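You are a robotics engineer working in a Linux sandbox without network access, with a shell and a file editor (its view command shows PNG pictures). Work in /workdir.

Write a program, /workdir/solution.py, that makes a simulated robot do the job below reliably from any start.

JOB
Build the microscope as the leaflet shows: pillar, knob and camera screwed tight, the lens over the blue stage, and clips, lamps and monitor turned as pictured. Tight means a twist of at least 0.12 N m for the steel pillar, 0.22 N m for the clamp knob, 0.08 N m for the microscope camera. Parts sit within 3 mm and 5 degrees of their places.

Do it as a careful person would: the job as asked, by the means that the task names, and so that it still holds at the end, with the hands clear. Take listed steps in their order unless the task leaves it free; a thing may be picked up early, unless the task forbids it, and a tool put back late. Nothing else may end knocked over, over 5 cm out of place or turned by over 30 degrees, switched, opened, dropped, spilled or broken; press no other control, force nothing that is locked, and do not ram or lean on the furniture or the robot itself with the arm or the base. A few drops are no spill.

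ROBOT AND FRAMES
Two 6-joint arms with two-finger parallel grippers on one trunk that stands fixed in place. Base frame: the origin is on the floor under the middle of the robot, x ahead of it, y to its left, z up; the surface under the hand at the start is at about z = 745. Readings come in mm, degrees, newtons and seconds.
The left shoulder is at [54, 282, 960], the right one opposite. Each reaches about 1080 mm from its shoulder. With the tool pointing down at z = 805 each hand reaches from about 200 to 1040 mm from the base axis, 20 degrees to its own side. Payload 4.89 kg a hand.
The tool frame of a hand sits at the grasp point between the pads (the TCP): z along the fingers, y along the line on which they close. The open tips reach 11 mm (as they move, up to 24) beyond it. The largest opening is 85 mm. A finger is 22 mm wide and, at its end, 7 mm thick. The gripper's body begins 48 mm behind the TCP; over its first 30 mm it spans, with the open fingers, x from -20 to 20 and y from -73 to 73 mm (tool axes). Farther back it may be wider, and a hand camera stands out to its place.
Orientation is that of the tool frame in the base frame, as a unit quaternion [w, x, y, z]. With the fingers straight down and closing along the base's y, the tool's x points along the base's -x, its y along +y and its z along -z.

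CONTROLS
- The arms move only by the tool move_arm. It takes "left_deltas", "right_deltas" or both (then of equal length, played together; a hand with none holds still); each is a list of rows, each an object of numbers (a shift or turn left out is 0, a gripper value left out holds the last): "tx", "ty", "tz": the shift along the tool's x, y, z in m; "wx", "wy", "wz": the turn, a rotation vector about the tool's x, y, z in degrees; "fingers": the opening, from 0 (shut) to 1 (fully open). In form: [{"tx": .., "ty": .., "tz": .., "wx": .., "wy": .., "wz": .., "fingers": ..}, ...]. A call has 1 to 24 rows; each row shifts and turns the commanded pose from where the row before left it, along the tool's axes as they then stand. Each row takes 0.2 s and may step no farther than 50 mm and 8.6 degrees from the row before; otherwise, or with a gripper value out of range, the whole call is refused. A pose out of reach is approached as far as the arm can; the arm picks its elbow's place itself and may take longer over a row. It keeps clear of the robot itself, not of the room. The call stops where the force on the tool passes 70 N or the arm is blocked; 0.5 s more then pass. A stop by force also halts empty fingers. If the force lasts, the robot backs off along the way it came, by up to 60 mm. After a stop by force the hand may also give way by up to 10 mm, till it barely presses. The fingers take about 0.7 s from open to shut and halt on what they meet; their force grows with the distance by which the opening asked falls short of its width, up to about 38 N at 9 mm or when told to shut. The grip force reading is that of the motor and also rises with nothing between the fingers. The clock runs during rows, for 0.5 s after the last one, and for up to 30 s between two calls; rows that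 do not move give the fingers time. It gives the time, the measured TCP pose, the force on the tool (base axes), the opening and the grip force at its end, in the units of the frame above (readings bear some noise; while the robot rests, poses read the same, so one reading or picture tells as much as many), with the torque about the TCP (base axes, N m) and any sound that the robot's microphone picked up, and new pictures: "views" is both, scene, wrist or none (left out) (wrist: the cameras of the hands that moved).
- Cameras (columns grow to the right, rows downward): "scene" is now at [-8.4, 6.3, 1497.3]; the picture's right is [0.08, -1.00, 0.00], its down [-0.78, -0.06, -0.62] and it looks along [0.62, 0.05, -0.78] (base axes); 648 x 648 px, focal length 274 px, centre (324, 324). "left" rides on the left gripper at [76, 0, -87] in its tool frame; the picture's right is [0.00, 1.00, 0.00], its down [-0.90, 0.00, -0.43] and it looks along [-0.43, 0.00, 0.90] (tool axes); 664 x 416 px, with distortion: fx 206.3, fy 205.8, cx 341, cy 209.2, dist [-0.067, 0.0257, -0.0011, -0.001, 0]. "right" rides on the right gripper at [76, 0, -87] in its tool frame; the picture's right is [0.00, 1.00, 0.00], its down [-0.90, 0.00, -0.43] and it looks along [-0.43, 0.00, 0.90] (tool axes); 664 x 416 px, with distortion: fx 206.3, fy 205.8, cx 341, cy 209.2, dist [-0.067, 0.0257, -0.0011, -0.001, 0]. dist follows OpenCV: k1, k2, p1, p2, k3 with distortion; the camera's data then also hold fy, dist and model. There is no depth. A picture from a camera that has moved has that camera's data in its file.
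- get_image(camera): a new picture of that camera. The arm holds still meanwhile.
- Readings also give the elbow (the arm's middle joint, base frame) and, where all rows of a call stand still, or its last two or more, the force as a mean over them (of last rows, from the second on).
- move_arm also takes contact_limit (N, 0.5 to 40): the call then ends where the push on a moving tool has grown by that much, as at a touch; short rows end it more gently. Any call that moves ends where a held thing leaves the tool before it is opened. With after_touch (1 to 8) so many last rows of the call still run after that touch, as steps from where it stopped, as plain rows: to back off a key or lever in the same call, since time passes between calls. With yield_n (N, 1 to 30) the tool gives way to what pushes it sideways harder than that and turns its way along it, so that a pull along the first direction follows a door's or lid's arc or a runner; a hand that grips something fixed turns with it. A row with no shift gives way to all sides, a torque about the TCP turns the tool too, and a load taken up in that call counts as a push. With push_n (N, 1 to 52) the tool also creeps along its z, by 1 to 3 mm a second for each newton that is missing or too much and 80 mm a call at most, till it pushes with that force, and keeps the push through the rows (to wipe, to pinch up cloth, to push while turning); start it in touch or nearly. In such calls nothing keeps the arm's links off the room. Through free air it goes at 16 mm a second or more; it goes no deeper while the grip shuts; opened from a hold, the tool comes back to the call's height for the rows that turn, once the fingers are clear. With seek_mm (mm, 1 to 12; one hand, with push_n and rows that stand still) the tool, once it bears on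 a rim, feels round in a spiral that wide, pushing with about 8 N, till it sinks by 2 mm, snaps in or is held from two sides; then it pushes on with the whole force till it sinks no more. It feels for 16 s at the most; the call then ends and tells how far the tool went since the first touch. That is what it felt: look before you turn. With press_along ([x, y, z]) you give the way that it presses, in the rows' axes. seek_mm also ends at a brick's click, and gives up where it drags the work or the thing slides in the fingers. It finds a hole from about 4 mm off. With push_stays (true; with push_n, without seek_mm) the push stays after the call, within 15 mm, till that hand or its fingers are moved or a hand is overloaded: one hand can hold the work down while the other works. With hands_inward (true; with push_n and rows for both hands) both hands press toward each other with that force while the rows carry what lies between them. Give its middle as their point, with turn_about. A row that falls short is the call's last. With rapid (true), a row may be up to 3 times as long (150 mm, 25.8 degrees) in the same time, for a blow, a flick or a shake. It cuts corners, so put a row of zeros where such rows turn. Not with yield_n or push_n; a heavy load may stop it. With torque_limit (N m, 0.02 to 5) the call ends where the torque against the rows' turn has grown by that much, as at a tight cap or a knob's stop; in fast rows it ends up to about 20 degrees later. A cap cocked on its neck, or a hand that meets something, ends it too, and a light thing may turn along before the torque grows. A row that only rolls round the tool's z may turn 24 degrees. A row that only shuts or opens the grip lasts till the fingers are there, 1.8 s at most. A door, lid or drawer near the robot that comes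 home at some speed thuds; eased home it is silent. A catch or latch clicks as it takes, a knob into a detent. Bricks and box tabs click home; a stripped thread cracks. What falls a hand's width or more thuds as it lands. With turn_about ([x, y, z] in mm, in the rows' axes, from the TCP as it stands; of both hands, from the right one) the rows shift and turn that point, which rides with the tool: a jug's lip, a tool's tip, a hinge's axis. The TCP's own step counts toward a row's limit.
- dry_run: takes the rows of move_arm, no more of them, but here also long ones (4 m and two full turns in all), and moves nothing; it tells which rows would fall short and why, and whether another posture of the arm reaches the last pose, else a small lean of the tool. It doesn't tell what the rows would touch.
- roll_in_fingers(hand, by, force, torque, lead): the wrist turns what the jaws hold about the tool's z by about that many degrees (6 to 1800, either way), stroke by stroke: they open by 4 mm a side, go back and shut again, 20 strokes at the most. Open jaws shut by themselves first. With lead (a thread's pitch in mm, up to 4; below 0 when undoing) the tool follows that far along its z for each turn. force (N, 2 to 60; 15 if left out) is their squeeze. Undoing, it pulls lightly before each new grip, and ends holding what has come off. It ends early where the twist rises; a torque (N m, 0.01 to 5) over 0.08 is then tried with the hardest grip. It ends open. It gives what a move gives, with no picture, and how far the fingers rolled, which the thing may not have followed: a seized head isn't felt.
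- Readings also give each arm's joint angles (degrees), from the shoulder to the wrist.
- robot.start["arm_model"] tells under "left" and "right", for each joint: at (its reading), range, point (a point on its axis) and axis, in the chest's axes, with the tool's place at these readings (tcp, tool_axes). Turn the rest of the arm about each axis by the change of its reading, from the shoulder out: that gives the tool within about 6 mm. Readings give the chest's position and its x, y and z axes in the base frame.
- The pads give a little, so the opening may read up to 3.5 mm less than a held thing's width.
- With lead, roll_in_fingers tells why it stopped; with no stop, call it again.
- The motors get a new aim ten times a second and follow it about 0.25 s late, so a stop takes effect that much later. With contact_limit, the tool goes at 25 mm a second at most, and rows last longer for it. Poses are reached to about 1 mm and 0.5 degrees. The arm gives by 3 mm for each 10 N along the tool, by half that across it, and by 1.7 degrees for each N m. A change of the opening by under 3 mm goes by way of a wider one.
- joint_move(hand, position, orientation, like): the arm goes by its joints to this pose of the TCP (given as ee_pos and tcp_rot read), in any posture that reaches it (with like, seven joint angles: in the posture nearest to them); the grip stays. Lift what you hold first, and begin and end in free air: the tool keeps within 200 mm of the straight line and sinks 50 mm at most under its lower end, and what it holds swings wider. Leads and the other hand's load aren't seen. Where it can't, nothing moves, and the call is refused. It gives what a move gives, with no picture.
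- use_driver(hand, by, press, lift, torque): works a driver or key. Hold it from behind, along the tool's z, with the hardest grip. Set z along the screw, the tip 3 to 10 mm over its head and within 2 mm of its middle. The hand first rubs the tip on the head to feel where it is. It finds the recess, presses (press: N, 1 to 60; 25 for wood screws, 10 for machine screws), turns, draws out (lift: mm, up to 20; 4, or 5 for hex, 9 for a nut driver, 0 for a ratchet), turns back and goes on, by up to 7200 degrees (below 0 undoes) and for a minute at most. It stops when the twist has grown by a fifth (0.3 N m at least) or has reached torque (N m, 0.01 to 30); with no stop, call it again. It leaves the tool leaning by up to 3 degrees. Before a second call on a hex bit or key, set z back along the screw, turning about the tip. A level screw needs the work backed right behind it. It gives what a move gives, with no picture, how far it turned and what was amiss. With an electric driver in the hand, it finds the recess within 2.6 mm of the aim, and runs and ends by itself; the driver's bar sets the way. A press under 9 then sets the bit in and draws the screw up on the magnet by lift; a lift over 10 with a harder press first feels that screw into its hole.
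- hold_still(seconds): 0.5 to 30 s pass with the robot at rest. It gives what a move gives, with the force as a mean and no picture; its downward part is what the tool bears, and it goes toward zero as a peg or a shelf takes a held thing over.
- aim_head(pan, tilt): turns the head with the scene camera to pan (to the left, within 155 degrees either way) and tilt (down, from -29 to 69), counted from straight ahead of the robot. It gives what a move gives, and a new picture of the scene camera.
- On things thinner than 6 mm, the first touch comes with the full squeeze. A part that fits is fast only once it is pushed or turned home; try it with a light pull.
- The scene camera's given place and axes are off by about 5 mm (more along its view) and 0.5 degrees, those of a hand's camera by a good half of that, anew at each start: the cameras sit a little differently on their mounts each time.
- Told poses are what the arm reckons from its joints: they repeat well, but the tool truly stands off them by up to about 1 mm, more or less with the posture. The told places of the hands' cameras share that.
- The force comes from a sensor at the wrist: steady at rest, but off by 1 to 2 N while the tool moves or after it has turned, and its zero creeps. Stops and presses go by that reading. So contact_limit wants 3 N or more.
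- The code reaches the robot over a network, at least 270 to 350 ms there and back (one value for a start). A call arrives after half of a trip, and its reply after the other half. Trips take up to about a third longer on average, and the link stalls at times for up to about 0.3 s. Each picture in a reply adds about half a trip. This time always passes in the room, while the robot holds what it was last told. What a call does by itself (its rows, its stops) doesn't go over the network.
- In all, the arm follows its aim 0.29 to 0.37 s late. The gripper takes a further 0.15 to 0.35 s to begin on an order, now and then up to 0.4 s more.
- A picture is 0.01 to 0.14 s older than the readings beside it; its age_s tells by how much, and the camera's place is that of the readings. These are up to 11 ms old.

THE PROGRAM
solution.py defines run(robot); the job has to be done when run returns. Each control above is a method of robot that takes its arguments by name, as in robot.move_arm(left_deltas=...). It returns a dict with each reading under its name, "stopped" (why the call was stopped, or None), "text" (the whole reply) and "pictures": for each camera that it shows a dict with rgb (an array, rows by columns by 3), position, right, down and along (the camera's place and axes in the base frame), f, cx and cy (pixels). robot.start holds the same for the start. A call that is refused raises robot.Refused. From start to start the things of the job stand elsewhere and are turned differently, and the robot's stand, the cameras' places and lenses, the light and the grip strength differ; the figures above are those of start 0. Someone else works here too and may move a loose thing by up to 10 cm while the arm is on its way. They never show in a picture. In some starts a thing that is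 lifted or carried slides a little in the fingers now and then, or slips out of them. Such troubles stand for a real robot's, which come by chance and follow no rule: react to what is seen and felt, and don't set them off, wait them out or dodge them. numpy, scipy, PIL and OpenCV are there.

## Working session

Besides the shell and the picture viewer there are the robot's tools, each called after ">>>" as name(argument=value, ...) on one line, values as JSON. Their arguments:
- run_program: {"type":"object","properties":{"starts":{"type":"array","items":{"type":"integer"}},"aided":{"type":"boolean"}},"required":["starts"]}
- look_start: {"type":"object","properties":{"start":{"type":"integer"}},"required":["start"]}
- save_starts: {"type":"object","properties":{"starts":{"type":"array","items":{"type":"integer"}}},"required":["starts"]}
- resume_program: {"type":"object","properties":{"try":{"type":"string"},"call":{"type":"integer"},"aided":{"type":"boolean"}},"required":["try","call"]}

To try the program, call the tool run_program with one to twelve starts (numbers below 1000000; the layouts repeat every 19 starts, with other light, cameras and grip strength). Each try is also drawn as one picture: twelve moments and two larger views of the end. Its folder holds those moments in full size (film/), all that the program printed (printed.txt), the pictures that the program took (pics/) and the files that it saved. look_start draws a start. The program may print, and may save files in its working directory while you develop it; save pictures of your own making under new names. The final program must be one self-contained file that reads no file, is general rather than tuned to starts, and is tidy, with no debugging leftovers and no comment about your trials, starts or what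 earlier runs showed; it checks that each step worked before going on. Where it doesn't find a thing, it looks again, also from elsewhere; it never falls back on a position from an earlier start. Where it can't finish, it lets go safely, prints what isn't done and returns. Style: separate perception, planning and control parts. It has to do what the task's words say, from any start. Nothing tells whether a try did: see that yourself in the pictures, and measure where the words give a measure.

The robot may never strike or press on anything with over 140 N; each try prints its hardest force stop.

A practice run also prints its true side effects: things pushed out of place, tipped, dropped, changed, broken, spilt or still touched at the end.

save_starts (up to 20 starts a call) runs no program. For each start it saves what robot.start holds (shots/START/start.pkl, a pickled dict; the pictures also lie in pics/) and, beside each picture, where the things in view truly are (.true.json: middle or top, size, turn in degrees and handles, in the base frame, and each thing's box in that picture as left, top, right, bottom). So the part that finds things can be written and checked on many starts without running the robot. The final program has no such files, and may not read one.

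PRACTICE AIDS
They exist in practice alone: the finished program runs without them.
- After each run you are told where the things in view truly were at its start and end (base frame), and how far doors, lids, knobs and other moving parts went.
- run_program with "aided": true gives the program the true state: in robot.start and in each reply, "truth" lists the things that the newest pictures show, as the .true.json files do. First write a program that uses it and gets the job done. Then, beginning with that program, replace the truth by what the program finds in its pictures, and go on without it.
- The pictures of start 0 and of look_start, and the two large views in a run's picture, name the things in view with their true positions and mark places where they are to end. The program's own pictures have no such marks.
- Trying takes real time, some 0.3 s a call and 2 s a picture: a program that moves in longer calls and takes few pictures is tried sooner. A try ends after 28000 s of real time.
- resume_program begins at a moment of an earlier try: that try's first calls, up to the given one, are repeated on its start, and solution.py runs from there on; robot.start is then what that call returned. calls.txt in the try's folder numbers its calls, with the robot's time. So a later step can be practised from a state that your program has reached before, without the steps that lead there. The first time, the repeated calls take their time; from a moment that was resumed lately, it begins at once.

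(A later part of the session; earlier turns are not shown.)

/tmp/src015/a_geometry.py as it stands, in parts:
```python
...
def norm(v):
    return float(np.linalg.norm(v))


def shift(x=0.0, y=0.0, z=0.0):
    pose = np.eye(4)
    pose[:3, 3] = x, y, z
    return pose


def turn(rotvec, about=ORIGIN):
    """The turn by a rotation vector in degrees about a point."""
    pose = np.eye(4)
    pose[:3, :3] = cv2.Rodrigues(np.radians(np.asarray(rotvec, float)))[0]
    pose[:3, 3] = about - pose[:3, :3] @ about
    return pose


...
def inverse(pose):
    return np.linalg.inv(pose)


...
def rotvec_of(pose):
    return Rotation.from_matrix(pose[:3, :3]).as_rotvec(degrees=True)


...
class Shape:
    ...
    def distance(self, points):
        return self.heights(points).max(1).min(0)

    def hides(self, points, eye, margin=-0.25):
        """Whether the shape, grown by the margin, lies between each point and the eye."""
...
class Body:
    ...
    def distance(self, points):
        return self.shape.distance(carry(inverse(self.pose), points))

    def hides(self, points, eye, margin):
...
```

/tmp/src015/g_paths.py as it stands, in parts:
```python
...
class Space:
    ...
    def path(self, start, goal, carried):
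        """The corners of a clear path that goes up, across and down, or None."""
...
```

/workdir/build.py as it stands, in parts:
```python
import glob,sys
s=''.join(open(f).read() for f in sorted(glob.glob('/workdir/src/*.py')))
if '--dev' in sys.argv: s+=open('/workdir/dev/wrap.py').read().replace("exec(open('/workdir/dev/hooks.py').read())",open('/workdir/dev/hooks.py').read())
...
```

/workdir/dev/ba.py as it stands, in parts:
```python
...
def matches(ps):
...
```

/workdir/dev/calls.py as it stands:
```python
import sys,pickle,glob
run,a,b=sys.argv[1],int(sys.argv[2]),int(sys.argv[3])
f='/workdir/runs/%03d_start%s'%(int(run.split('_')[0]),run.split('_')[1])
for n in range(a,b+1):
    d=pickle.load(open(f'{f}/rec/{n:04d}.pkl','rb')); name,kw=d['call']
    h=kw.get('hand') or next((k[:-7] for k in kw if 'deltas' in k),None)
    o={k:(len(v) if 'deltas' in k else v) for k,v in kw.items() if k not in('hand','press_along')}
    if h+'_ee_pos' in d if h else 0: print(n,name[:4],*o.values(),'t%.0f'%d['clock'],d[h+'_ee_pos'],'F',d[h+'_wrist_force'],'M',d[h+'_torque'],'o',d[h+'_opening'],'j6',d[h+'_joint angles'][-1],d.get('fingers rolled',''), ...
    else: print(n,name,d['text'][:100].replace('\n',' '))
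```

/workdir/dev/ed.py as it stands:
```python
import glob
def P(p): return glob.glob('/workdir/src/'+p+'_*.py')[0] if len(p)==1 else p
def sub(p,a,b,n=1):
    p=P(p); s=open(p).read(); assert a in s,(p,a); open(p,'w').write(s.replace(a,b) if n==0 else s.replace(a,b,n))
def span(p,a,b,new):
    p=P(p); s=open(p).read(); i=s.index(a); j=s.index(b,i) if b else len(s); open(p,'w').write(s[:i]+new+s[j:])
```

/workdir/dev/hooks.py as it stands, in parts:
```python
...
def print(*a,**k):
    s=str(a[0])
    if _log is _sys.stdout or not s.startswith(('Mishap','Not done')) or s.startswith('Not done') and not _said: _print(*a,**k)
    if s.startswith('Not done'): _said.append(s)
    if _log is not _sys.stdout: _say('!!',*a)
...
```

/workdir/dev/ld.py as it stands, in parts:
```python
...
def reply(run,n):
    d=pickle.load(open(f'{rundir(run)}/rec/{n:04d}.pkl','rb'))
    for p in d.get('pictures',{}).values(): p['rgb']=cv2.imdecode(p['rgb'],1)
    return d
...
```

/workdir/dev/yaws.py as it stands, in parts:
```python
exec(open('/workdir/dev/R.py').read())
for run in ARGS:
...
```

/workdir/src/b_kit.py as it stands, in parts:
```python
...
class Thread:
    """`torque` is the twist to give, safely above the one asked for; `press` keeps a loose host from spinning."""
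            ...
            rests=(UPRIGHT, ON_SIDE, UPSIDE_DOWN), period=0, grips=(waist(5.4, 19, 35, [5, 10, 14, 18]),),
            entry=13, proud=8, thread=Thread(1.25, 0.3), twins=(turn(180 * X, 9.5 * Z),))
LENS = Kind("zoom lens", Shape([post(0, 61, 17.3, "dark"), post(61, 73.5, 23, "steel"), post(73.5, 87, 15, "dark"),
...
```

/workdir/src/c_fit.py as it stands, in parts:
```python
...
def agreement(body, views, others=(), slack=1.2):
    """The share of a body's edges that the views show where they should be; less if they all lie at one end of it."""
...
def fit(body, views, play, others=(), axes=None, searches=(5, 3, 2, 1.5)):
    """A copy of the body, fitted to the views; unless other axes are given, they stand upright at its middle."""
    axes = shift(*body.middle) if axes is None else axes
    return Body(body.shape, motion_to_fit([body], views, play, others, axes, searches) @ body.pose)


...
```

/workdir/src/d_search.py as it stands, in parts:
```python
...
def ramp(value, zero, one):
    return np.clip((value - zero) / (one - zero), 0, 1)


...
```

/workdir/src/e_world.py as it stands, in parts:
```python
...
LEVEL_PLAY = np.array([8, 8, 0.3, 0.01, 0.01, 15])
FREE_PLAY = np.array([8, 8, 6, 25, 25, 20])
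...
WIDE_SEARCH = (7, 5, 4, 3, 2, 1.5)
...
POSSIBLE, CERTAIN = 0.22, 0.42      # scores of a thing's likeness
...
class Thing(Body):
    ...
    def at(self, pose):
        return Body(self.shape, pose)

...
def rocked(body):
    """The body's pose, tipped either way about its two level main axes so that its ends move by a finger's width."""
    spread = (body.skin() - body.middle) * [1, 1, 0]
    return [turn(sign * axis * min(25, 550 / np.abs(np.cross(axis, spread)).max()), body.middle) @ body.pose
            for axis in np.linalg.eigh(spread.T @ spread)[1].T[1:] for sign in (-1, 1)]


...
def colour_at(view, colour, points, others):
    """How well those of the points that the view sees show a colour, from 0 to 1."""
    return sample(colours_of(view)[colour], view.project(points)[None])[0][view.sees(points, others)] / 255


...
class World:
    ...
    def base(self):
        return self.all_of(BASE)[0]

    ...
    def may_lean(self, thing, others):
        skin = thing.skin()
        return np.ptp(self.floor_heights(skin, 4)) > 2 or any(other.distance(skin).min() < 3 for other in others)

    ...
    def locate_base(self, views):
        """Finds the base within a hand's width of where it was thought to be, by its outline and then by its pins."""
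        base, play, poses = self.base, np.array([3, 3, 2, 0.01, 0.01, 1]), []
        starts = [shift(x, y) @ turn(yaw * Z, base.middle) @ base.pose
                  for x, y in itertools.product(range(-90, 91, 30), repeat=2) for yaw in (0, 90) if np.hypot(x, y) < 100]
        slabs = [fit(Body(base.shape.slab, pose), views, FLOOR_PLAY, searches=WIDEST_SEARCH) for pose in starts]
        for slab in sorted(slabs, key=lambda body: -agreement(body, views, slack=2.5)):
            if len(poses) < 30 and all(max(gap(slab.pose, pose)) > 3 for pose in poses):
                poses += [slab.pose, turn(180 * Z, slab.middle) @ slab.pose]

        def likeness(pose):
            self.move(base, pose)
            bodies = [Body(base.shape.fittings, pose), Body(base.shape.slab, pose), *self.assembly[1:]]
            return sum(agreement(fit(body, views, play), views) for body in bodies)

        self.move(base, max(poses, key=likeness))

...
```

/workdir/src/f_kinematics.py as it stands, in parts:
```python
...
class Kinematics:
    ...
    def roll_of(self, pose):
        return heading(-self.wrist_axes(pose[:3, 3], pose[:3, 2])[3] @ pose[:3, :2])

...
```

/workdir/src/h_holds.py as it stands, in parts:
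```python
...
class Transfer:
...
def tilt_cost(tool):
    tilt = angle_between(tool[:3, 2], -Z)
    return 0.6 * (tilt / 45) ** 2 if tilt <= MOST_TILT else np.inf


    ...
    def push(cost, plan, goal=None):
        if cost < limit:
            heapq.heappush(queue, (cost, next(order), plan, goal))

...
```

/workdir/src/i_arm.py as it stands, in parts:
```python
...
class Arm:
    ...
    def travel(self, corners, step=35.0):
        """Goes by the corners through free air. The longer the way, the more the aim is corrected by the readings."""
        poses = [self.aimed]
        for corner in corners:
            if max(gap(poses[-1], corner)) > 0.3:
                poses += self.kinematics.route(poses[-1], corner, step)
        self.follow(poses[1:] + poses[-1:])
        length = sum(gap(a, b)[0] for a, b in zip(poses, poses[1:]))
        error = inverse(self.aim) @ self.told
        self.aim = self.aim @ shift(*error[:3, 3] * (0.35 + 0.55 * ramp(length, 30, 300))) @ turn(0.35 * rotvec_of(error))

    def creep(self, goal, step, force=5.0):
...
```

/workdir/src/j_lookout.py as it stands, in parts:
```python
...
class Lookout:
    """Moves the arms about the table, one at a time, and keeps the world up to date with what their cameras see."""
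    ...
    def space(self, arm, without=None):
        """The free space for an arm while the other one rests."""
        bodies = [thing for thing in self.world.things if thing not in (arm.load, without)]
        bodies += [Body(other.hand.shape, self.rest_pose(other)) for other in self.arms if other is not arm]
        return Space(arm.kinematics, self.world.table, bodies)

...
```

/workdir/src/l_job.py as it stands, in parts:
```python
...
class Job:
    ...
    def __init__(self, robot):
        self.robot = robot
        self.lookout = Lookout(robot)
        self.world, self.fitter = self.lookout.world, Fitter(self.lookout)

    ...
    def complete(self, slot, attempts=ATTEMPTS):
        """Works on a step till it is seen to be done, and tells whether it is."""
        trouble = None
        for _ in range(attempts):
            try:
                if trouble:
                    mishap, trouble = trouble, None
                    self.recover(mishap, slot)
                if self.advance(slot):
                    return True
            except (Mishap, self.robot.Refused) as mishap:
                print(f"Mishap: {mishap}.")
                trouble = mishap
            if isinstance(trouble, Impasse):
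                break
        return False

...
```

```bash
cd /workdir && python3 - <<'E'
import sys; sys.path.insert(0,'/workdir/dev')
from ed import *
sub('b',"Thread(1.25, 0.3)","Thread(1.25, 0.37)")
E
cat src/a_geometry.py; sed -n 1,60p src/b_kit.py; cat src/f_kinematics.py src/g_paths.py; sed -n '1,34p;105,243p' src/h_holds.py
```

```text
"""Builds the board microscope of the leaflet with two arms.

Parts of the file: geometry and shapes, perception, planning, control, and the job itself.
Lengths are in mm, angles in degrees, poses are 4 x 4 matrices.
"""
import heapq
import itertools
from dataclasses import dataclass, field, replace
from functools import cached_property, lru_cache

import cv2
import numpy as np
from scipy import ndimage
from scipy.spatial import cKDTree
from scipy.spatial.transform import Rotation

# ======================================================================================
# Geometry
# ======================================================================================

X, Y, Z = np.eye(3)
ORIGIN = np.zeros(3)


def unit(v):
    v = np.asarray(v, float)
    return v / np.maximum(np.linalg.norm(v, axis=-1, keepdims=True), 1e-9)


def norm(v):
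    return float(np.linalg.norm(v))


def shift(x=0.0, y=0.0, z=0.0):
    pose = np.eye(4)
    pose[:3, 3] = x, y, z
    return pose


def turn(rotvec, about=ORIGIN):
    """The turn by a rotation vector in degrees about a point."""
    pose = np.eye(4)
    pose[:3, :3] = cv2.Rodrigues(np.radians(np.asarray(rotvec, float)))[0]
    pose[:3, 3] = about - pose[:3, :3] @ about
    return pose


def frame(x, z, origin):
    """The pose with this z axis whose x axis is nearest to the given one."""
    z = unit(z)
    y = unit(np.cross(z, x))
    pose = np.eye(4)
    pose[:3] = np.column_stack([np.cross(y, z), y, z, origin])
    return pose


def inverse(pose):
    return np.linalg.inv(pose)


def carry(pose, points):
    return np.asarray(points, float) @ pose[:3, :3].T + pose[:3, 3]


def rotvec_of(pose):
    return Rotation.from_matrix(pose[:3, :3]).as_rotvec(degrees=True)


def angle_between(a, b):
    return float(np.degrees(np.arccos(np.clip(unit(a) @ unit(b), -1, 1))))


def heading(v):
    return float(np.degrees(np.arctan2(v[1], v[0])))


def wrap(angle, period=360.0):
    return (angle + period / 2) % period - period / 2


def gap(a, b):
    """Distance and angle between two poses."""
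    return norm(a[:3, 3] - b[:3, 3]), norm(rotvec_of(inverse(a) @ b))


def swing(a, b, about=ORIGIN):
    """The smallest turn that takes direction a to direction b."""
    return turn(unit(np.cross(a, b)) * angle_between(a, b), about)


def between(a, b, step, angle):
    """Evenly spaced poses after a, up to and including b."""
    length, swept = gap(a, b)
    count = max(1, int(np.ceil(max(length / step, swept / angle) - 1e-6)))
    spin = rotvec_of(inverse(a) @ b)
    return [shift(*(b[:3, 3] - a[:3, 3]) * t) @ a @ turn(spin * t) for t in np.arange(1, count + 1) / count]


# ======================================================================================
# Shapes
# ======================================================================================

def fractions(length, spacing, least=1):
    count = max(least, int(length / spacing + 0.37))
    return (np.arange(count) + 0.5) / count


def line_edge(a, b, spacing, r0=0.0, r1=0.0, facing=ORIGIN):
    """Edge samples as rows of point, tangent, radius of the rounding, and the way that a rounded corner faces."""
    t = fractions(norm(b - a), spacing)[:, None]
    return np.vstack([np.hstack([a + t * (b - a), 0 * t + side * unit(b - a), r0 + t * (r1 - r0), 0 * t + facing])
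                      for side in ((1, -1) if r0 else (1,))])


def circle_edge(pose, radius, spacing):
    a = 2 * np.pi * fractions(2 * np.pi * radius, spacing, 8)[:, None]
    u, v = pose[:3, 0], pose[:3, 1]
    points = pose[:3, 3] + radius * (u * np.cos(a) + v * np.sin(a))
    return np.hstack([points, v * np.cos(a) - u * np.sin(a), np.zeros((len(a), 4))])


@dataclass
class Rod:
    """A cylinder or cone from a to b, possibly bored. `rims` tells which of its ends show an edge."""
    a: tuple
    b: tuple
    radius: float
    colour: str = None
    end_radius: float = None
    bore: float = 0.0
    rims: str = "ab"

    def __post_init__(self):
        self.a, self.b = np.array(self.a, float), np.array(self.b, float)
        self.end_radius = self.end_radius or self.radius
        self.length = norm(self.b - self.a)
        axis = unit(self.b - self.a)
        self.pose = frame(X if abs(axis[0]) < 0.9 else Y, axis, self.a)

    def planes(self):
        axis = self.pose[:3, 2]
        a = np.arange(14)[:, None] * 2 * np.pi / 14
        out = self.pose[:3, 0] * np.cos(a) + self.pose[:3, 1] * np.sin(a)
        sides = unit(out - axis * (self.end_radius - self.radius) / self.length)
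        return np.vstack([sides, -axis, axis]), np.vstack([self.a + out * self.radius * 0.978, self.a, self.b])

    def edges(self, spacing):
        rows = [line_edge(self.a, self.b, spacing, self.radius, self.end_radius)]
        for end, height, radius in (("a", 0, self.radius), ("b", self.length, self.end_radius)):
            if end in self.rims:
                rows += [circle_edge(self.pose @ shift(z=height), r, spacing) for r in (radius, self.bore) if r]
        return np.vstack(rows)

    def skin(self, spacing):
        steps = np.linspace(0, 1, int(self.length / spacing) + 2)
        rings = [(t * self.length, self.radius + t * (self.end_radius - self.radius)) for t in steps]
        for height, radius in (rings[0], rings[-1]):
            rings += [(height, self.bore + t * (radius - self.bore)) for t in fractions(radius - self.bore, spacing)]
        return np.vstack([circle_edge(self.pose @ shift(z=h), r, spacing)[:, :3] for h, r in rings])


@dataclass
class Block:
    """A box over three ranges. `soft` rounds all of its edges, `corner` the upright ones alone."""
    x: tuple
    y: tuple
    z: tuple
    colour: str = None
    soft: float = 0.0
    corner: float = 0.0
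    pose: np.ndarray = field(default_factory=lambda: np.eye(4))

    def __post_init__(self):
        ranges = np.sort(np.array([self.x, self.y, self.z], float))
        self.half = (ranges[:, 1] - ranges[:, 0]) / 2
        self.pose = self.pose @ shift(*ranges.mean(1))

    def planes(self):
        normals = np.vstack([np.eye(3), -np.eye(3)])
        points = normals * (self.half - 0.3 * self.soft)
        if self.corner:
            signs = np.array([(i, j, 0) for i in (-1, 1) for j in (-1, 1)])
            normals = np.vstack([normals, unit(signs)])
            points = np.vstack([points, signs * (self.half - 0.33 * self.corner)])
        return normals @ self.pose[:3, :3].T, carry(self.pose, points)

    def edges(self, spacing):
        core, rows = self.half - self.soft, []
        inner = self.half - [self.corner, self.corner, self.soft] if self.corner else core
        for k, axis in enumerate(np.eye(3)):
            half, radius = (inner, self.corner) if self.corner and k == 2 else (core, self.soft)
            for signs in itertools.product((-1, 1), repeat=2):
                side = np.insert(signs, k, 0)
                a, b = carry(self.pose, [side * half - axis * inner, side * half + axis * inner])
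                rows.append(line_edge(a, b, spacing, radius, radius, self.pose[:3, :3] @ unit(side)))
        return np.vstack(rows)

    def rim(self, level):
        """Points in order round the bottom face (level -1) or the top face (level 1)."""
        bearings = np.radians([quarter + step for quarter in range(0, 450, 90) for step in (1, 30, 60, 89)])
        out = np.column_stack([np.cos(bearings), np.sin(bearings), 0 * bearings])
        corners = np.sign(out) * (self.half - self.corner) + self.corner * out + level * self.half * Z
        return carry(self.pose, np.linspace(corners[:16], corners[1:17], 24, axis=1).reshape(-1, 3))

    def skin(self, spacing):
        steps = [np.linspace(-1, 1, int(2 * h / spacing) + 2) for h in self.half]
        grid = np.stack(np.meshgrid(*steps), -1).reshape(-1, 3)
        return carry(self.pose, grid[np.abs(grid).max(1) == 1] * self.half)


def post(z0, z1, radius, colour=None, at=(0, 0), **options):
    return Rod((*at, z0), (*at, z1), radius, colour, **options)


class Shape:
    """A union of convex solids, with samples of its edges and of its skin."""

    def __init__(self, solids, spacing=2.0):
        self.solids, self.spacing = solids, spacing
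        planes = [solid.planes() for solid in solids]
        most = max(len(normals) for normals, _ in planes)
        self.normals = np.array([np.resize(n, (most, 3)) for n, _ in planes], np.float32)
        self.offsets = np.array([np.resize((n * p).sum(1), most) for n, p in planes], np.float32)
        self.edges = np.vstack([solid.edges(spacing) for solid in solids])
        self.skins = [solid.skin(2 * spacing) for solid in solids]
        self.skin = np.vstack(self.skins)
        self.core = np.vstack([(skin + skin.mean(0))[::3] / 2 for skin in self.skins])
        self.low, self.high = self.skin.min(0), self.skin.max(0)
        self.middle = (self.low + self.high) / 2
        self.reach = np.linalg.norm(self.skin - self.middle, axis=1).max()

    def half_of(self, points):
        """For each point 0 or 1: at which end of the shape's longest side it lies."""
        axis = np.argmax(self.high - self.low)
        return (points[:, axis] > self.edges[:, axis].mean()).astype(int)

    @cached_property
    def slab(self):
        return Shape(self.solids[:1], self.spacing)

    @cached_property
    def fittings(self):
        return Shape(self.solids[1:], self.spacing)

    def heights(self, points):
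        """How far each point lies outside each plane: solids by planes by points."""
        return self.normals @ np.asarray(points, np.float32).T - self.offsets[:, :, None]

    def distance(self, points):
        return self.heights(points).max(1).min(0)

    def hides(self, points, eye, margin=-0.25):
        """Whether the shape, grown by the margin, lies between each point and the eye."""
        near, far = self.heights(points) - margin, self.heights(eye[None]) - margin
        slope = near - far
        slope[np.abs(slope) < 1e-6] = 1e-6
        crossing = near / slope
        enter = np.where(slope > 0, crossing, 0).max(1)
        leave = np.where(slope < 0, crossing, 1).min(1)
        return (np.maximum(enter, 0) < np.minimum(leave, 1)).any(0)

    def outline(self, eye):
        """Points and tangents of all edges as they lie for this eye, hidden ones included."""
        points, tangents, radii, facing = np.split(self.edges, [3, 6, 7], axis=1)
        sight = eye - points
        sight -= tangents * (sight * tangents).sum(1, keepdims=True)
        lean = np.minimum(radii / np.maximum(np.linalg.norm(sight, axis=1, keepdims=True), 1e-6), 1)
        sight = unit(sight)
        out = sight * lean + np.cross(tangents, sight) * np.sqrt(1 - lean ** 2)
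        real = (radii[:, 0] == 0) | (lean[:, 0] < 0.9) & ((out * facing).sum(1) >= 0.69 * (facing ** 2).sum(1))
        return (points + radii * out)[real], tangents[real]


@dataclass(eq=False)
class Body:
    """A shape at a pose."""
    shape: Shape
    pose: np.ndarray

    @property
    def middle(self):
        return carry(self.pose, self.shape.middle)

    def skin(self):
        return carry(self.pose, self.shape.skin)

    def distance(self, points):
        return self.shape.distance(carry(inverse(self.pose), points))

    def hides(self, points, eye, margin):
        sight = unit(points - eye)
        near = np.linalg.norm(np.cross(sight, self.middle - eye), axis=1) < self.shape.reach + margin
        hidden = np.zeros(len(points), bool)
        if near.any():
            back = inverse(self.pose)
            hidden[near] = self.shape.hides(carry(back, points[near]), carry(back, eye), margin)
        return hidden


# ======================================================================================
# The gripper, the kit and the leaflet's plan
# ======================================================================================

TABLE_HEIGHT = 745.0
FULL_OPENING = 85
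PAD_HALF_WIDTH, PAD_LENGTH, PAD_THICKNESS = 11.0, 37.5, 7.0
HAND_CAMERA = np.array([76.0, 0.0, -87.0])
POINTING_DOWN = frame(-X, -Z, ORIGIN)


def tip_reach(opening):
    """How far the finger tips stand beyond the TCP; they swing forward as they close."""
    return float(np.sqrt(57.5 ** 2 - (opening / 2 - 5.7) ** 2) - 32.8)


def link(a, b, half_width, half_thickness):
    a, b = np.array([0, *a]), np.array([0, *b])
    return Block((-half_width, half_width), (-half_thickness, half_thickness), (-4, norm(b - a) + 4),
                 pose=frame(X, b - a, a))


def pad_solids(opening):
    half, tip = opening / 2, tip_reach(opening)
    return [Block((-PAD_HALF_WIDTH, PAD_HALF_WIDTH), (s * half, s * (half + PAD_THICKNESS)), (tip - PAD_LENGTH, tip))
            for s in (-1, 1)]


@lru_cache(maxsize=None)
def gripper_shape(opening):
    half, tip = opening / 2, tip_reach(opening)
    solids = pad_solids(opening) + [post(-95, -72, 39, end_radius=33), Block((-18, 18), (-20, 20), (-72, -52))]
    for s in (-1, 1):
        solids += [Block((-7.5, 7.5), (s * (half + 7), s * (half + 14)), (tip - 44, tip - 7)),
                   Block((-10, 10), (s * (half + 2), s * (half + 28)), (tip - 57, tip - 44)),
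                   link((s * 13.2, -77.3), (s * (half + 7.5), tip - 44.5), 19.5, 6),
                   link((s * (56 + 0.08 * opening), -64 - 0.27 * opening), (s * (half + 25.5), tip - 51), 13.5, 7)]
    return Shape(solids, 2.5)


WRIST = Shape([post(-142, -95, 40), Block((-54, -39), (-20, 20), (-120, -84)), Block((39, 80), (-13, 13), (-135, -100)),
               Block((-14, 14), (-14, 14), (-24, 2), pose=shift(*HAND_CAMERA) @ turn(-25.5 * Y))], 4.0)
OPEN_PADS = Shape(pad_solids(FULL_OPENING), 1.5)


@dataclass
class Grip:
    """A stretch of a part, from a to b, that the pads can pinch.

    `spots` are the places for the finger tips, in mm from a, best first. Flat faces are `across` a direction.
    `spares` tell by how much wider the fingers may open to get round it, best first.
    """
    a: tuple
    b: tuple
    width: int
    spots: tuple
    across: tuple = None
    cost: float = 0.0


# ======================================================================================
# Planning: the arm's kinematics
# ======================================================================================

class Kinematics:
    """Closed-form postures of a six-joint arm with an offset wrist, elbow up.

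    The last joint is counted as a roll: anticlockwise as seen from behind the tool.
    """

    def __init__(self, model, chest):
        points = np.array(model["point"])[[0, 1, 3, 4, 5, 6]] + chest
        axes = np.array(model["axis"])[[0, 1, 3, 4, 5, 6]]
        tcp, side = np.array(model["tcp"]) + chest, axes[1]
        self.limits = np.array(model["range"])[[0, 1, 3, 4, 5, 6]] + np.outer([3, 3, 3, 3, 3, -2], [1, -1])
        self.limits[1, 0], self.limits[2, 1] = -56, 154     # folded further, the arm meets the trunk or itself
        self.foot = points[0]
        self.upper = norm(np.cross(points[2] - points[1], side))
        self.fore = norm(np.cross(points[3] - points[2], side))
< truncated lines 379-417 >
...adius], [*b, radius], count) for a, b, radius, count in links])

    def route(self, start, goal, step, angle=7.0):
        """Poses along the straight line to the goal, closer together at both ends.

        The tool turns the way that keeps the last joint in range.
        """
        first, last = self.roll_of(start), self.roll_of(goal)
        tilt = rotvec_of(swing(start[:3, 2], goal[:3, 2]))
        pan = angle_between(*(self.wrist_axes(pose[:3, 3], pose[:3, 2])[3] for pose in (start, goal)))
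        count = int(max(gap(start, goal)[0] / step, (abs(last - first) + norm(tilt) + pan) / angle)) + 1
        shares = np.r_[0.15, 0.45, np.arange(1, count), count - 0.45, count - 0.15, count] / count
        return [self.rolled(start[:3, 3] + t * (goal[:3, 3] - start[:3, 3]), turn(t * tilt)[:3, :3] @ start[:3, 2],
                            first + t * (last - first)) for t in shares]


# ======================================================================================
# Planning: free space, paths and viewpoints
# ======================================================================================

ROOMY = 12.0        # clearance beyond which more is no better
WALL_GAP = 24       # how far the arm may reach over the table's far and left edges, where the walls are
CEILING = TABLE_HEIGHT + 430


def pointing_down(position, yaw=0.0):
    return shift(*position) @ turn(yaw * Z) @ POINTING_DOWN


def risen(pose):
    """The pose, raised above the things on the table."""
    return shift(z=np.clip(TABLE_HEIGHT + 230 - pose[2, 3], 1, 160)) @ pose


def balls(points, radius):
    return np.column_stack([points, np.broadcast_to(radius, len(points))])


@lru_cache(maxsize=None)
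def hand_balls(opening):
    """The hand's skin in the tool's frame, with a margin that grows from the finger tips to the wrist."""
    points = np.vstack([gripper_shape(opening).skin, WRIST.skin])
    points = points[(points[:, 2] > -25) | (np.arange(len(points)) % 3 == 0)]
    return balls(points, 5 * ramp(points[:, 2], -10, -110))


class Space:
    """The free space for one arm: above the table, off the walls and between the bodies."""

    def __init__(self, kinematics, table, bodies):
        self.kinematics, self.table = kinematics, table
        self.boxes = [(body, skin.min(0), skin.max(0)) for body in bodies for skin in [body.skin()]]

    def room_for(self, points, radii):
        local = carry(inverse(self.table.pose), points)
        walls = self.table.shape.high[:2] + WALL_GAP
        room = min(ROOMY, *((free - radii).min() for free in (local[:, 2], *(walls - local[:, :2]).T)))
        lows, highs = points.T - radii, points.T + radii
        lowest, highest = lows.min(1), highs.max(1)
        for body, low, high in self.boxes:
            if np.maximum(low - highest, lowest - high).max() < room:
                near = ((highs > low[:, None] - room) & (lows < high[:, None] + room)).all(0)
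                room = (body.distance(points[near]) - radii[near]).min(initial=room)
        return room

    def room(self, tool, carried):
        """The least clearance of the arm and of the balls that its tool carries."""
        links = self.kinematics.links(tool)
        if links is None:
            return -np.inf
        return min(self.room_for(links[:, :3], links[:, 3]), self.room_for(carry(tool, carried[:, :3]), carried[:, 3]))

    def is_clear(self, corners, carried, margin, leaving=False):
        """Whether the way by these corners keeps the margin; when leaving a tight place, it may gain it bit by bit."""
        at_start = min(self.room(corners[0], carried) - 0.6, 0.5 * margin) if leaving else margin
        for a, b in zip(corners, corners[1:]):
            for pose in self.kinematics.route(a, b, 8 if leaving else 16, 12):
                gained = 0.012 * margin * max(0.0, norm(pose[:3, 3] - corners[0][:3, 3]) - 25)
                if not self.room(pose, carried) > min(margin, at_start + gained):
                    return False
        return True

    def way_out(self, tool, carried, *margins):
        """Corners from the pose to one from which the tool can rise: itself, or a step aside from what overhangs."""
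        steps = [(0, -length * tool[:3, 2]) for length in (35, 80)]
        steps += [(rise, carry(turn(bearing * Z), (length, 0, rise)))
                  for rise in (22, 5) for length in (35, 80) for bearing in range(0, 360, 45)]
        ways = [[tool]] + [[tool, shift(z=rise) @ tool, shift(*step) @ tool] for rise, step in steps]
        return next((corners for margin in margins for corners in ways
                     if self.is_clear(corners + [risen(corners[-1])], carried, margin, leaving=True)), None)

    def crossings(self, start, goal):
        """Ways from above one pose to above another, lowest first: straight, by open air, or with the tool righted."""
        for height in np.arange(min(max(start[2, 3], goal[2, 3]), CEILING - 1), CEILING, 30):
            a, b = (shift(z=height - pose[2, 3]) @ pose for pose in (start, goal))
            open_air = pointing_down((max(self.table.pose[0, 3] - 170, 450), (a[1, 3] + b[1, 3]) / 2, height))
            righted = [self.kinematics.rolled(pose[:3, 3], -Z, self.kinematics.roll_of(pose)) for pose in (a, b)]
            yield [a, b]
            yield [a, open_air, b]
            yield [risen(start), *righted, risen(goal)]
            yield [risen(start), open_air, risen(goal)]
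        yield [risen(start), risen(goal)]

    def paths(self, start, goal, carried):
        """The corners of clear paths that go up, across and down. From a tight start they may graze."""
        back = self.way_out(goal, carried, 10, 3, 0.5)
        if out := back and self.way_out(start, carried, 10, 3, 0, -4):
            yield from (out[1:] + across + back[::-1] for margin in (10, 3)
                        for across in self.crossings(out[-1], back[-1]) if self.is_clear(across, carried, margin))


def viewpoints(space, carried, body, screens, eyes, start):
    """Poses of the tool for a close look at a body, best first: unhidden, near, and unlike the earlier eyes."""
    points, options = carry(body.pose, thinned(body.shape.skin, 23)), []
    for yaw, height, back in itertools.product(range(0, 360, 30), (75, 115, 165, 230, 300), (0, 45)):
        tool = pointing_down((*body.middle[:2], points[:, 2].max() + height), yaw) @ shift(x=-back)
        eye = carry(tool, HAND_CAMERA)
        hidden = np.any([other.hides(points, eye, -0.3) for other in screens], axis=0).mean()
        alike = max((ramp(angle_between(eye - body.middle, other - body.middle), 45, 0) for other in eyes), default=0)
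        rolling = abs(space.kinematics.roll_of(tool) - 0.7 * space.kinematics.roll_of(start))
        options.append((height / 150 + back / 200 + 4 * hidden + 2 * alike + rolling / 300, tool))
    return (tool for _, tool in sorted(options, key=lambda option: option[0])
            if abs(space.kinematics.roll_of(tool)) < 165 and space.room(tool, carried) >= ROOMY)


# ======================================================================================
# Planning: how to hold a part and where to take it
# ======================================================================================

MOST_TILT = 63      # of the tool from the vertical
SPOT_RADIUS = 35    # of the level patch on which a part is set down
GRAZING = 0.2       # the least clearance of the fingers


@dataclass(eq=False)
class Hold:
    tool: np.ndarray    # the tool's pose in the part's frame
    grip: Grip
    cost: float

    @property
    def width(self):
        return self.grip.width

    @property
    def lean(self):
        return angle_between(self.tool[:3, 2], -Z)


@dataclass(eq=False)
class Station:
    """A pose of the part at which the hand takes or leaves it, and how far the fingers open there."""
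    pose: np.ndarray
    opening: int
    cost: float


    for rank, spare in enumerate(hold.grip.spares):
        hand, cost = hand_balls(hold.width + spare), 0.5 * rank
        for back in (0, 5, 12, 25, standoff(hold, part.shape)):
            pose = tool @ shift(z=-back)
            room = space.room(pose, hand)
            if room < GRAZING or part.distance(carry(pose, hand[:, :3])).min() < (-2 if held else 2):
                break
            cost += 0.5 * ramp(room, min(1 + 0.5 * back, 8), 0)
        else:
            options.append(Station(part.pose, hold.width + spare, cost))
            if cost < 0.5:
                break
    return min(options, key=lambda option: option.cost, default=None)


def transfers(thing, holds, spaces, goals_for, limit=np.inf):
    """Ways to take a thing to one of its goals, cheapest first; the costly checks are put off as long as possible.

    `spaces` gives each arm's free space and cost, `goals_for` the costs and poses of the goals for an arm and a hold.
    """
    order, queue = itertools.count(), []

    def push(cost, plan, goal=None):
        if cost < limit:
            heapq.heappush(queue, (cost, next(order), plan, goal))

    for arm, hold in itertools.product(spaces, holds):
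        push(spaces[arm][1] + hold.cost, Transfer(arm, hold))
    while queue:
        cost, _, plan, goal = heapq.heappop(queue)
        space, hold = spaces[plan.arm][0], plan.hold
        if plan.leave:
            yield plan
        elif plan.take:
            leave = station(space, thing.at(goal), hold)
            if leave:
                push(cost + leave.cost, replace(plan, leave=leave))
        elif take := station(space, thing, hold):
            roll = space.kinematics.roll_of(thing.pose @ hold.tool)
            for extra, goal in goals_for(plan.arm, hold):
                rolling = abs(space.kinematics.roll_of(goal @ hold.tool) - roll) + abs(roll) / 2
                push(cost + take.cost + extra + tilt_cost(goal @ hold.tool) + rolling / 900, replace(plan, take=take), goal)


def alike_for(kind, hold):
    """Of the turns that leave a part looking the same, the one with its held end on top and the hand on its y side."""
    flip = turn(180 * X, kind.shape.middle * Z) if kind.reversible and hold.lean > 90 else UPRIGHT
    return kind.spin_near(-90 - heading((flip @ hold.tool)[:3, 2])) @ flip


def fitting_holds(thing, world):
    """The holds with which a part can go on its seat."""
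    kind = thing.kind
    return [hold for hold in holds_of(thing, kind.grips, world)
            if min(hold.lean, 180 - hold.lean if kind.reversible else 180) <= kind.lean]


def seat_goals(world, thing, slot):
    """Poses in which a part may go on its seat. One that has to point a certain way can be turned there afterwards."""
    kind, seat = thing.kind, shift(z=slot.kind.proud) @ world.seat(slot)
    others = [other for other in world.things if other is not thing and other.kind not in (BASE, PILLAR, slot.host)]
    goals = [(1.2 + abs(yaw) / 120 if yaw and slot.slack else 0.0, seat @ turn(yaw * Z)) for yaw in range(-180, 180, 15)]
    goals = [(cost, pose) for cost, pose in goals
             if all(other.distance(carry(pose, kind.shape.skin[::3])).min() > -1.5 for other in others) or not cost]
    return lambda arm, hold: [(cost, pose @ alike) for alike in [alike_for(kind, hold)] for cost, pose in goals]


def free_spots(world, thing, count=10):
    """Level, roomy places near a part on which to set it down, with their costs."""
    low, high = world.table_area()
    spots = level_grid(low + (110, 200, 0), high - (130, 200, 0), 20, 0).reshape(-1, 3)
    spots[:, 2] = world.floor_heights(spots, SPOT_RADIUS)
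    spots = spots[(spots[:, 2] - world.floor_heights(spots, -SPOT_RADIUS) < 1) & (spots[:, 2] < TABLE_HEIGHT + 14)]
    skins = np.vstack([other.skin()[::5] for other in world.things if other is not thing])
    room = cKDTree(skins[skins[:, 2] > TABLE_HEIGHT + 12, :2]).query(spots[:, :2])[0] - SPOT_RADIUS
    costs = np.linalg.norm(spots - thing.middle, axis=1) / 500 + 1.5 * ramp(room, 80, 0) + np.abs(spots[:, 0] - 560) / 250
    chosen = []
    for index in np.argsort(costs):
        if room[index] > 5 and len(chosen) < count and all(norm(spots[index] - spot) > 90 for _, spot in chosen):
            chosen.append((costs[index], spots[index]))
    return chosen


def useful_rests(thing):
    """Ways to leave a part for a better hold, with their costs: upright if it can be, else on its side, else as it is.

    A flat part may be let go on a slant, from which it settles upright.
    """
    kind, size = thing.kind, thing.shape.high - thing.shape.low
    rests = [(0.0, UPRIGHT)] * kind.stands + [(2.5 + 6 * kind.stands, thing.pose)] * (not thing.set_downs)
    if size[2] < 0.4 * size[0]:
        return rests + [(slant / 20, turn(slant * X) @ turn(yaw * Z))
                        for slant in (30, 62) for yaw in np.arange(0, kind.period or 1, 45)]
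    return rests + [(3.5 * kind.stands, rest) for rest in kind.rests if abs(rest[2, 2]) < 0.5]


def rest_goals(world, thing, rests=None):
    """Poses in which to set a part down, clear of all else."""
    kind, spots, rests = thing.kind, free_spots(world, thing), rests or useful_rests(thing)
    others = [Body(t.shape.fittings, t.pose) if t in world.boards else t for t in world.things if t is not thing]

    def is_free(pose):
        skin = carry(pose, thinned(kind.shape.skin, 80))
        return np.ptp(world.floor_heights(skin, 5)) < 1 and all(other.distance(skin).min() > 10 for other in others)

    @lru_cache(maxsize=None)
    def group(index):
        cost, rest = rests[index]
        poses = [turn(yaw * Z) @ laid(kind, rest) for yaw in range(0, 360, 30)]
        return [(cost + extra + (pose[0, 2] + 1) / 2, shift(*spot) @ pose)
                for extra, spot in spots for pose in poses if is_free(shift(*spot) @ pose)]

    def goals_for(arm, hold):
        alike = alike_for(kind, hold)
        return [(cost + side_cost(world, arm, pose[:3, 3]), pose @ alike) for index, (_, rest) in enumerate(rests)
                if np.isfinite(tilt_cost(rest @ alike @ hold.tool)) for cost, pose in group(index)]

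    return goals_for


def goals_as_held(world, thing, carried):
    """Poses in which a part, tilted as it now is, or else the hand that holds it, just touches a free place."""
    def goals_for(arm, hold):
        lowest = carry(thing.pose @ hold.tool, carried[:, :3])[:, 2].min()
        grounded = shift(*-thing.middle[:2], 3 - lowest) @ thing.pose
        return [(cost + side_cost(world, arm, spot), shift(*spot) @ turn(yaw * Z) @ grounded)
                for cost, spot in free_spots(world, thing) for yaw in range(0, 360, 30)]

    return goals_for


def arc(pose, angle, step=3.0):
    """The poses of a part as it turns about its own axis."""
    return [pose @ turn(part * Z) for part in np.linspace(0, angle, int(abs(angle) / step) + 3)[1:]]


def can_sweep(space, tools, carried):
    rolls = [space.kinematics.roll_of(tool) for tool in tools]
    return np.abs(np.diff(rolls)).max() < 30 and all(space.room(tool, carried) > GRAZING for tool in tools)
```

```bash
cd /workdir && cat > dev/lint.py <<'E'
import ast,re,glob,collections
src={f:open(f).read() for f in sorted(glob.glob('/workdir/src/*.py'))}; s=''.join(src.values()); t=ast.parse(s)
words=collections.Counter(re.findall(r'[A-Za-z_]\w*',re.sub(r'""".*?"""|#[^\n]*','',s,flags=re.S)))
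for n in ast.walk(t):
    names=[]
    if isinstance(n,(ast.FunctionDef,ast.ClassDef)): names=[n.name]
    elif isinstance(n,(ast.Import,ast.ImportFrom)): names=[a.asname or a.name for a in n.names]
    elif isinstance(n,ast.Name) and isinstance(n.ctx,ast.Store): names=[n.id]
    elif isinstance(n,ast.Attribute) and isinstance(n.ctx,ast.Store): names=[n.attr]
    for k in names:
        if words[k]<2 and not k.startswith('_'): print('unused',k)
    if isinstance(n,ast.FunctionDef):
        loads={m.id for m in ast.walk(n) if isinstance(m,ast.Name) and isinstance(m.ctx,ast.Load)}
        for k in {m.id for m in ast.walk(n) if isinstance(m,ast.Name) and isinstance(m.ctx,ast.Store)}|{a.arg for a in n.args.args}:
            if k not in loads and k not in('_','self'): print('local unused',n.name,k)
for f,x in src.items():
    for i,l in enumerate(x.split('\n')):
        if len(l)>120: print(f[13],i+1,l)
E
python3 dev/lint.py
```

```text
unused ndimage
unused run
d 136         free = ~shape.hides(points + out - 300 * up, above, margin / 2) & (kind.shape.distance(points + out) > margin / 2)
e 80             match = np.concatenate([colour_at(view, solid.colour, points, others) for view in views] + [[0.4] * 2]).mean()
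e 214             starts = [thing.pose @ twin for twin in kind.twins] + (rocked(thing) if self.may_lean(thing, others) else [])
e 290                   for x, y in itertools.product(range(-90, 91, 30), repeat=2) for yaw in (0, 90) if np.hypot(x, y) < 100]
e 345         askew = [fit(thing.at(pose), views, FREE_PLAY / 3, others, searches=WIDE_SEARCH) for pose in [seated.pose] + beside]
e 356                 if agreement(fit(thing, [view], LEVEL_PLAY / 4, others), [view], others) < POSSIBLE * thing.kind.clarity:
h 146                 push(cost + take.cost + extra + tilt_cost(goal @ hold.tool) + rolling / 900, replace(plan, take=take), goal)
h 166     goals = [(1.2 + abs(yaw) / 120 if yaw and slot.slack else 0.0, seat @ turn(yaw * Z)) for yaw in range(-180, 180, 15)]
h 180     costs = np.linalg.norm(spots - thing.middle, axis=1) / 500 + 1.5 * ramp(room, 80, 0) + np.abs(spots[:, 0] - 560) / 250
i 42         self.told = shift(*reply[f"{self.side}_ee_pos"]) @ turn(Rotation.from_quat([x, y, z, w]).as_rotvec(degrees=True))
i 110         self.aim = self.aim @ shift(*error[:3, 3] * (0.35 + 0.55 * ramp(length, 30, 300))) @ turn(0.35 * rotvec_of(error))
k 239         """Pushes the load gently down to its seat, feeling for the hole if it catches. Gives the height that is left."""
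k 330         """Tightens a square part whose host would turn along if it were not pressed down. Gives the twist that it took."""
```

```bash
cd /workdir && python3 - <<'E'
import sys; sys.path.insert(0,'/workdir/dev')
from ed import *
sub('a',"from scipy import ndimage\n","")
sub('d',"""        free = ~shape.hides(points + out - 300 * up, above, margin / 2) & (kind.shape.distance(points + out) > margin / 2)
""","""        free = ~shape.hides(points + out - 300 * up, above, margin / 2)
        free &= kind.shape.distance(points + out) > margin / 2
""")
sub('e',"""            match = np.concatenate([colour_at(view, solid.colour, points, others) for view in views] + [[0.4] * 2]).mean()
            matches.append(max(match, 0.3 if solid.colour == "steel" else 0.05))
""","""            seen = [colour_at(view, solid.colour, points, others) for view in views]
            matches.append(max(np.concatenate(seen + [[0.4] * 2]).mean(), 0.3 if solid.colour == "steel" else 0.05))
""")
sub('e',"""            starts = [thing.pose @ twin for twin in kind.twins] + (rocked(thing) if self.may_lean(thing, others) else [])
""","""            starts = [thing.pose @ twin for twin in kind.twins]
            starts += rocked(thing) if self.may_lean(thing, others) else []
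""")
sub('e',"""        starts = [shift(x, y) @ turn(yaw * Z, base.middle) @ base.pose
                  for x, y in itertools.product(range(-90, 91, 30), repeat=2) for yaw in (0, 90) if np.hypot(x, y) < 100]
""","""        shifts = [shift(x, y) for x, y in itertools.product(range(-90, 91, 30), repeat=2) if np.hypot(x, y) < 100]
        starts = [aside @ turn(yaw * Z, base.middle) @ base.pose for aside in shifts for yaw in (0, 90)]
""")
sub('e',"""        askew = [fit(thing.at(pose), views, FREE_PLAY / 3, others, searches=WIDE_SEARCH) for pose in [seated.pose] + beside]
""","""        askew = [fit(thing.at(pose), views, FREE_PLAY / 3, others, searches=WIDE_SEARCH)
                 for pose in [seated.pose] + beside]
""")
sub('e',"""                if agreement(fit(thing, [view], LEVEL_PLAY / 4, others), [view], others) < POSSIBLE * thing.kind.clarity:
""","""                refitted = fit(thing, [view], LEVEL_PLAY / 4, others)
                if agreement(refitted, [view], others) < POSSIBLE * thing.kind.clarity:
""")
sub('h',"""                rolling = abs(space.kinematics.roll_of(goal @ hold.tool) - roll) + abs(roll) / 2
                push(cost + take.cost + extra + tilt_cost(goal @ hold.tool) + rolling / 900, replace(plan, take=take), goal)
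""","""                tool = goal @ hold.tool
                rolling = abs(space.kinematics.roll_of(tool) - roll) + abs(roll) / 2
                push(cost + take.cost + extra + tilt_cost(tool) + rolling / 900, replace(plan, take=take), goal)
""")
sub('h',"""    goals = [(1.2 + abs(yaw) / 120 if yaw and slot.slack else 0.0, seat @ turn(yaw * Z)) for yaw in range(-180, 180, 15)]
""","""    goals = [(1.2 + abs(yaw) / 120 if yaw and slot.slack else 0.0, seat @ turn(yaw * Z))
             for yaw in range(-180, 180, 15)]
""")
sub('h',"""    costs = np.linalg.norm(spots - thing.middle, axis=1) / 500 + 1.5 * ramp(room, 80, 0) + np.abs(spots[:, 0] - 560) / 250
""","""    awkward = np.abs(spots[:, 0] - EASY_REACH) / 250
    costs = np.linalg.norm(spots - thing.middle, axis=1) / 500 + 1.5 * ramp(room, 80, 0) + awkward
""")
sub('h',"GRAZING = 0.2 ","EASY_REACH = 560    # how far ahead of the robot the arms work best\nGRAZING = 0.2 ")
sub('i',"""        self.told = shift(*reply[f"{self.side}_ee_pos"]) @ turn(Rotation.from_quat([x, y, z, w]).as_rotvec(degrees=True))
""","""        rotvec = Rotation.from_quat([x, y, z, w]).as_rotvec(degrees=True)
        self.told = shift(*reply[f"{self.side}_ee_pos"]) @ turn(rotvec)
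""")
sub('i',"""        error = inverse(self.aim) @ self.told
        self.aim = self.aim @ shift(*error[:3, 3] * (0.35 + 0.55 * ramp(length, 30, 300))) @ turn(0.35 * rotvec_of(error))
""","""        error, share = inverse(self.aim) @ self.told, 0.35 + 0.55 * ramp(length, 30, 300)
        self.aim = self.aim @ shift(*share * error[:3, 3]) @ turn(0.35 * rotvec_of(error))
""")
sub('k',"feeling for the hole if it catches. Gives the height that is left.","feeling for the hole if it catches. Gives the height left.")
sub('k',"if it were not pressed down. Gives the twist that it took.","if it were not pressed down. Gives the twist taken.")
sub('l',"""        self.robot = robot
        self.lookout = Lookout(robot)""","""        self.troubles = Mishap, robot.Refused, IndexError, ValueError   # the last two: views with nothing to fit to
        self.lookout = Lookout(robot)""")
s=open('/workdir/src/l_job.py').read().replace("except (Mishap, self.robot.Refused) as mishap","except self.troubles as mishap"); open('/workdir/src/l_job.py','w').write(s)
E
python3 dev/lint.py; grep -n "robot" src/l_job.py; cat dev/rec.py; python3 dev/calls.py 20_81 667 671 | cut -c1-200;  python3 dev/calls.py 20_77 622 625 | cut -c1-200; python3 dev/calls.py 20_92 326 328 | cut -c1-200; python3 dev/calls.py 20_81 112 116 | cut -c1-200
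```

```text
unused run
25:    def __init__(self, robot):
26:        self.troubles = Mishap, robot.Refused, IndexError, ValueError   # the last two: views with nothing to fit to
27:        self.lookout = Lookout(robot)
168:def run(robot):
170:    Job(robot).do()
import pickle as _pk, os as _os, cv2
class Recorder:
    """dev only: saves every reply"""
    def __init__(s,robot):
        s._r=robot; s.start=robot.start; s.Refused=robot.Refused; s.n=0; s.pics=0; s.truth=[]
        _os.makedirs('rec',exist_ok=True); s._log=open('replies.txt','w'); s._save('start',{},robot.start)
    def _save(s,name,kw,r):
        d=dict(r); d['call']=(name,kw); s.last=r
        if d.get('pictures'):
            s.pics+=1; s.truth=r.get('truth') or []
            for c,p in d['pictures'].items(): p['tag']=s.n
            d['pictures']={c:dict(p,rgb=cv2.imencode('.png',p['rgb'])[1]) for c,p in d['pictures'].items()}
        _pk.dump(d,open(f'rec/{s.n:04d}.pkl','wb'))
        k={a:(b if not a.endswith('deltas') else f'{len(b)} rows') for a,b in kw.items()}
        s._log.write(f'#### {s.n} {name} {k}\n{r.get("text")}\n'); s._log.flush()
        s.n+=1
    def __getattr__(s,name):
        f=getattr(s._r,name)
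        def g(**kw):
            try: r=f(**kw)
            except s.Refused as e:
                s._save(name,kw,dict(text='REFUSED '+str(e),refused=str(e))); raise
            s._save(name,kw,r); return r
        return g
class Done(BaseException): pass
class Replay:
    class Refused(Exception): pass
    def __init__(s,folder,n=0,end=1e9):
        s.folder=folder; s.truth=[]; s.end=end; s.start=s.load(0); s.n=n+1; s.pics=0
    def load(s,n):
        f=f'{s.folder}/rec/{n:04d}.pkl'
        if n>s.end or not _os.path.exists(f): raise Done('end of record')
        d=_pk.load(open(f,'rb')); s.last=d
        for p in (d.get('pictures') or {}).values(): p['rgb']=cv2.imdecode(p['rgb'],1); s.truth=d.get('truth') or []
        return d
    def __getattr__(s,name):
        def g(**kw):
            d=s.load(s.n); s.n+=1
            if d['call'][0]!=name or set(d['call'][1])!=set(kw): raise Done(f'diverged at {s.n-1}')
            return d
        return g
667 move 1 t2272 [743.4, -297.2, 785.6] F [-0.5, 0.5, 0.4] M [-0.06, -0.07, -0.03] o 43.9 j6 -12.0  
668 move 12 t2275 [743.2, -297.3, 809.4] F [-0.5, 0.2, -1.7] M [-0.03, -0.07, -0.03] o 43.9 j6 -12.0  
669 move 24 t2278 [743.0, -296.1, 1001.9] F [-0.6, 0.0, -0.2] M [0.0, -0.07, -0.04] o 32.4 j6 -11.9  stopped in row 12 (right hand): the held thing left the tool; the comm heard: thud
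670 move 4 t2280 [743.2, -296.1, 1001.9] F [-0.9, 0.0, -0.5] M [0.0, -0.13, -0.04] o 32.4 j6 -11.9  
671 move 2 t2282 [743.2, -296.1, 1001.9] F [-0.9, 0.0, 0.0] M [0.0, -0.12, -0.03] o 52.4 j6 -11.9  
622 move 1 t2078 [621.1, -128.4, 786.1] F [0.2, 0.0, 0.2] M [0.01, 0.04, -0.01] o 44.0 j6 -48.5  
623 move 12 t2081 [621.4, -128.3, 809.9] F [0.2, -0.2, -2.0] M [0.04, 0.03, -0.03] o 44.0 j6 -48.5  
624 move 20 t2084 [621.4, -128.4, 983.4] F [0.6, 0.2, -0.2] M [-0.02, 0.06, 0.0] o 32.4 j6 -48.5  stopped in row 10 (right hand): the held thing left the tool; the comm
625 move 4 t2086 [621.3, -128.2, 983.5] F [0.1, 0.2, 0.2] M [-0.02, 0.02, -0.02] o 32.4 j6 -48.5  
326 move 1 t1124 [744.1, -234.5, 840.7] F [-0.3, -0.1, 0.2] M [0.01, -0.02, -0.03] o 29.7 j6 5.9  
327 move 12 t1127 [744.0, -234.2, 864.5] F [-0.2, 0.0, -0.4] M [0.01, 0.0, -0.02] o 17.6 j6 5.9  stopped in row 12 (right hand): the held thing left the tool; the comm
328 move 4 t1129 [744.0, -234.2, 864.5] F [-0.3, 0.1, -0.3] M [-0.01, -0.02, -0.02] o 17.6 j6 5.9  
112 move 1 t362 [681.0, 304.6, 780.1] F [-0.4, 0.2, -0.1] M [-0.02, -0.04, -0.02] o 14.0 j6 -7.1  
113 move 12 t365 [680.1, 304.7, 804.4] F [-0.2, 0.4, -1.2] M [-0.06, 0.01, -0.01] o 14.0 j6 -7.1  
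114 move 24 t371 [511.6, 129.8, 860.5] F [0.5, 0.5, -1.3] M [-0.07, 0.05, -0.03] o 14.0 j6 18.1  
115 move 24 t373 [491.4, 88.7, 861.3] F [-0.4, 1.1, -1.3] M [-0.17, -0.07, -0.02] o 1.2 j6 12.8  stopped in row 9 (left hand): the held thing left the tool; the comman
116 move 4 t375 [491.2, 88.9, 861.5] F [-0.1, 0.8, -1.2] M [-0.13, -0.05, -0.05] o 1.2 j6 12.9  
```

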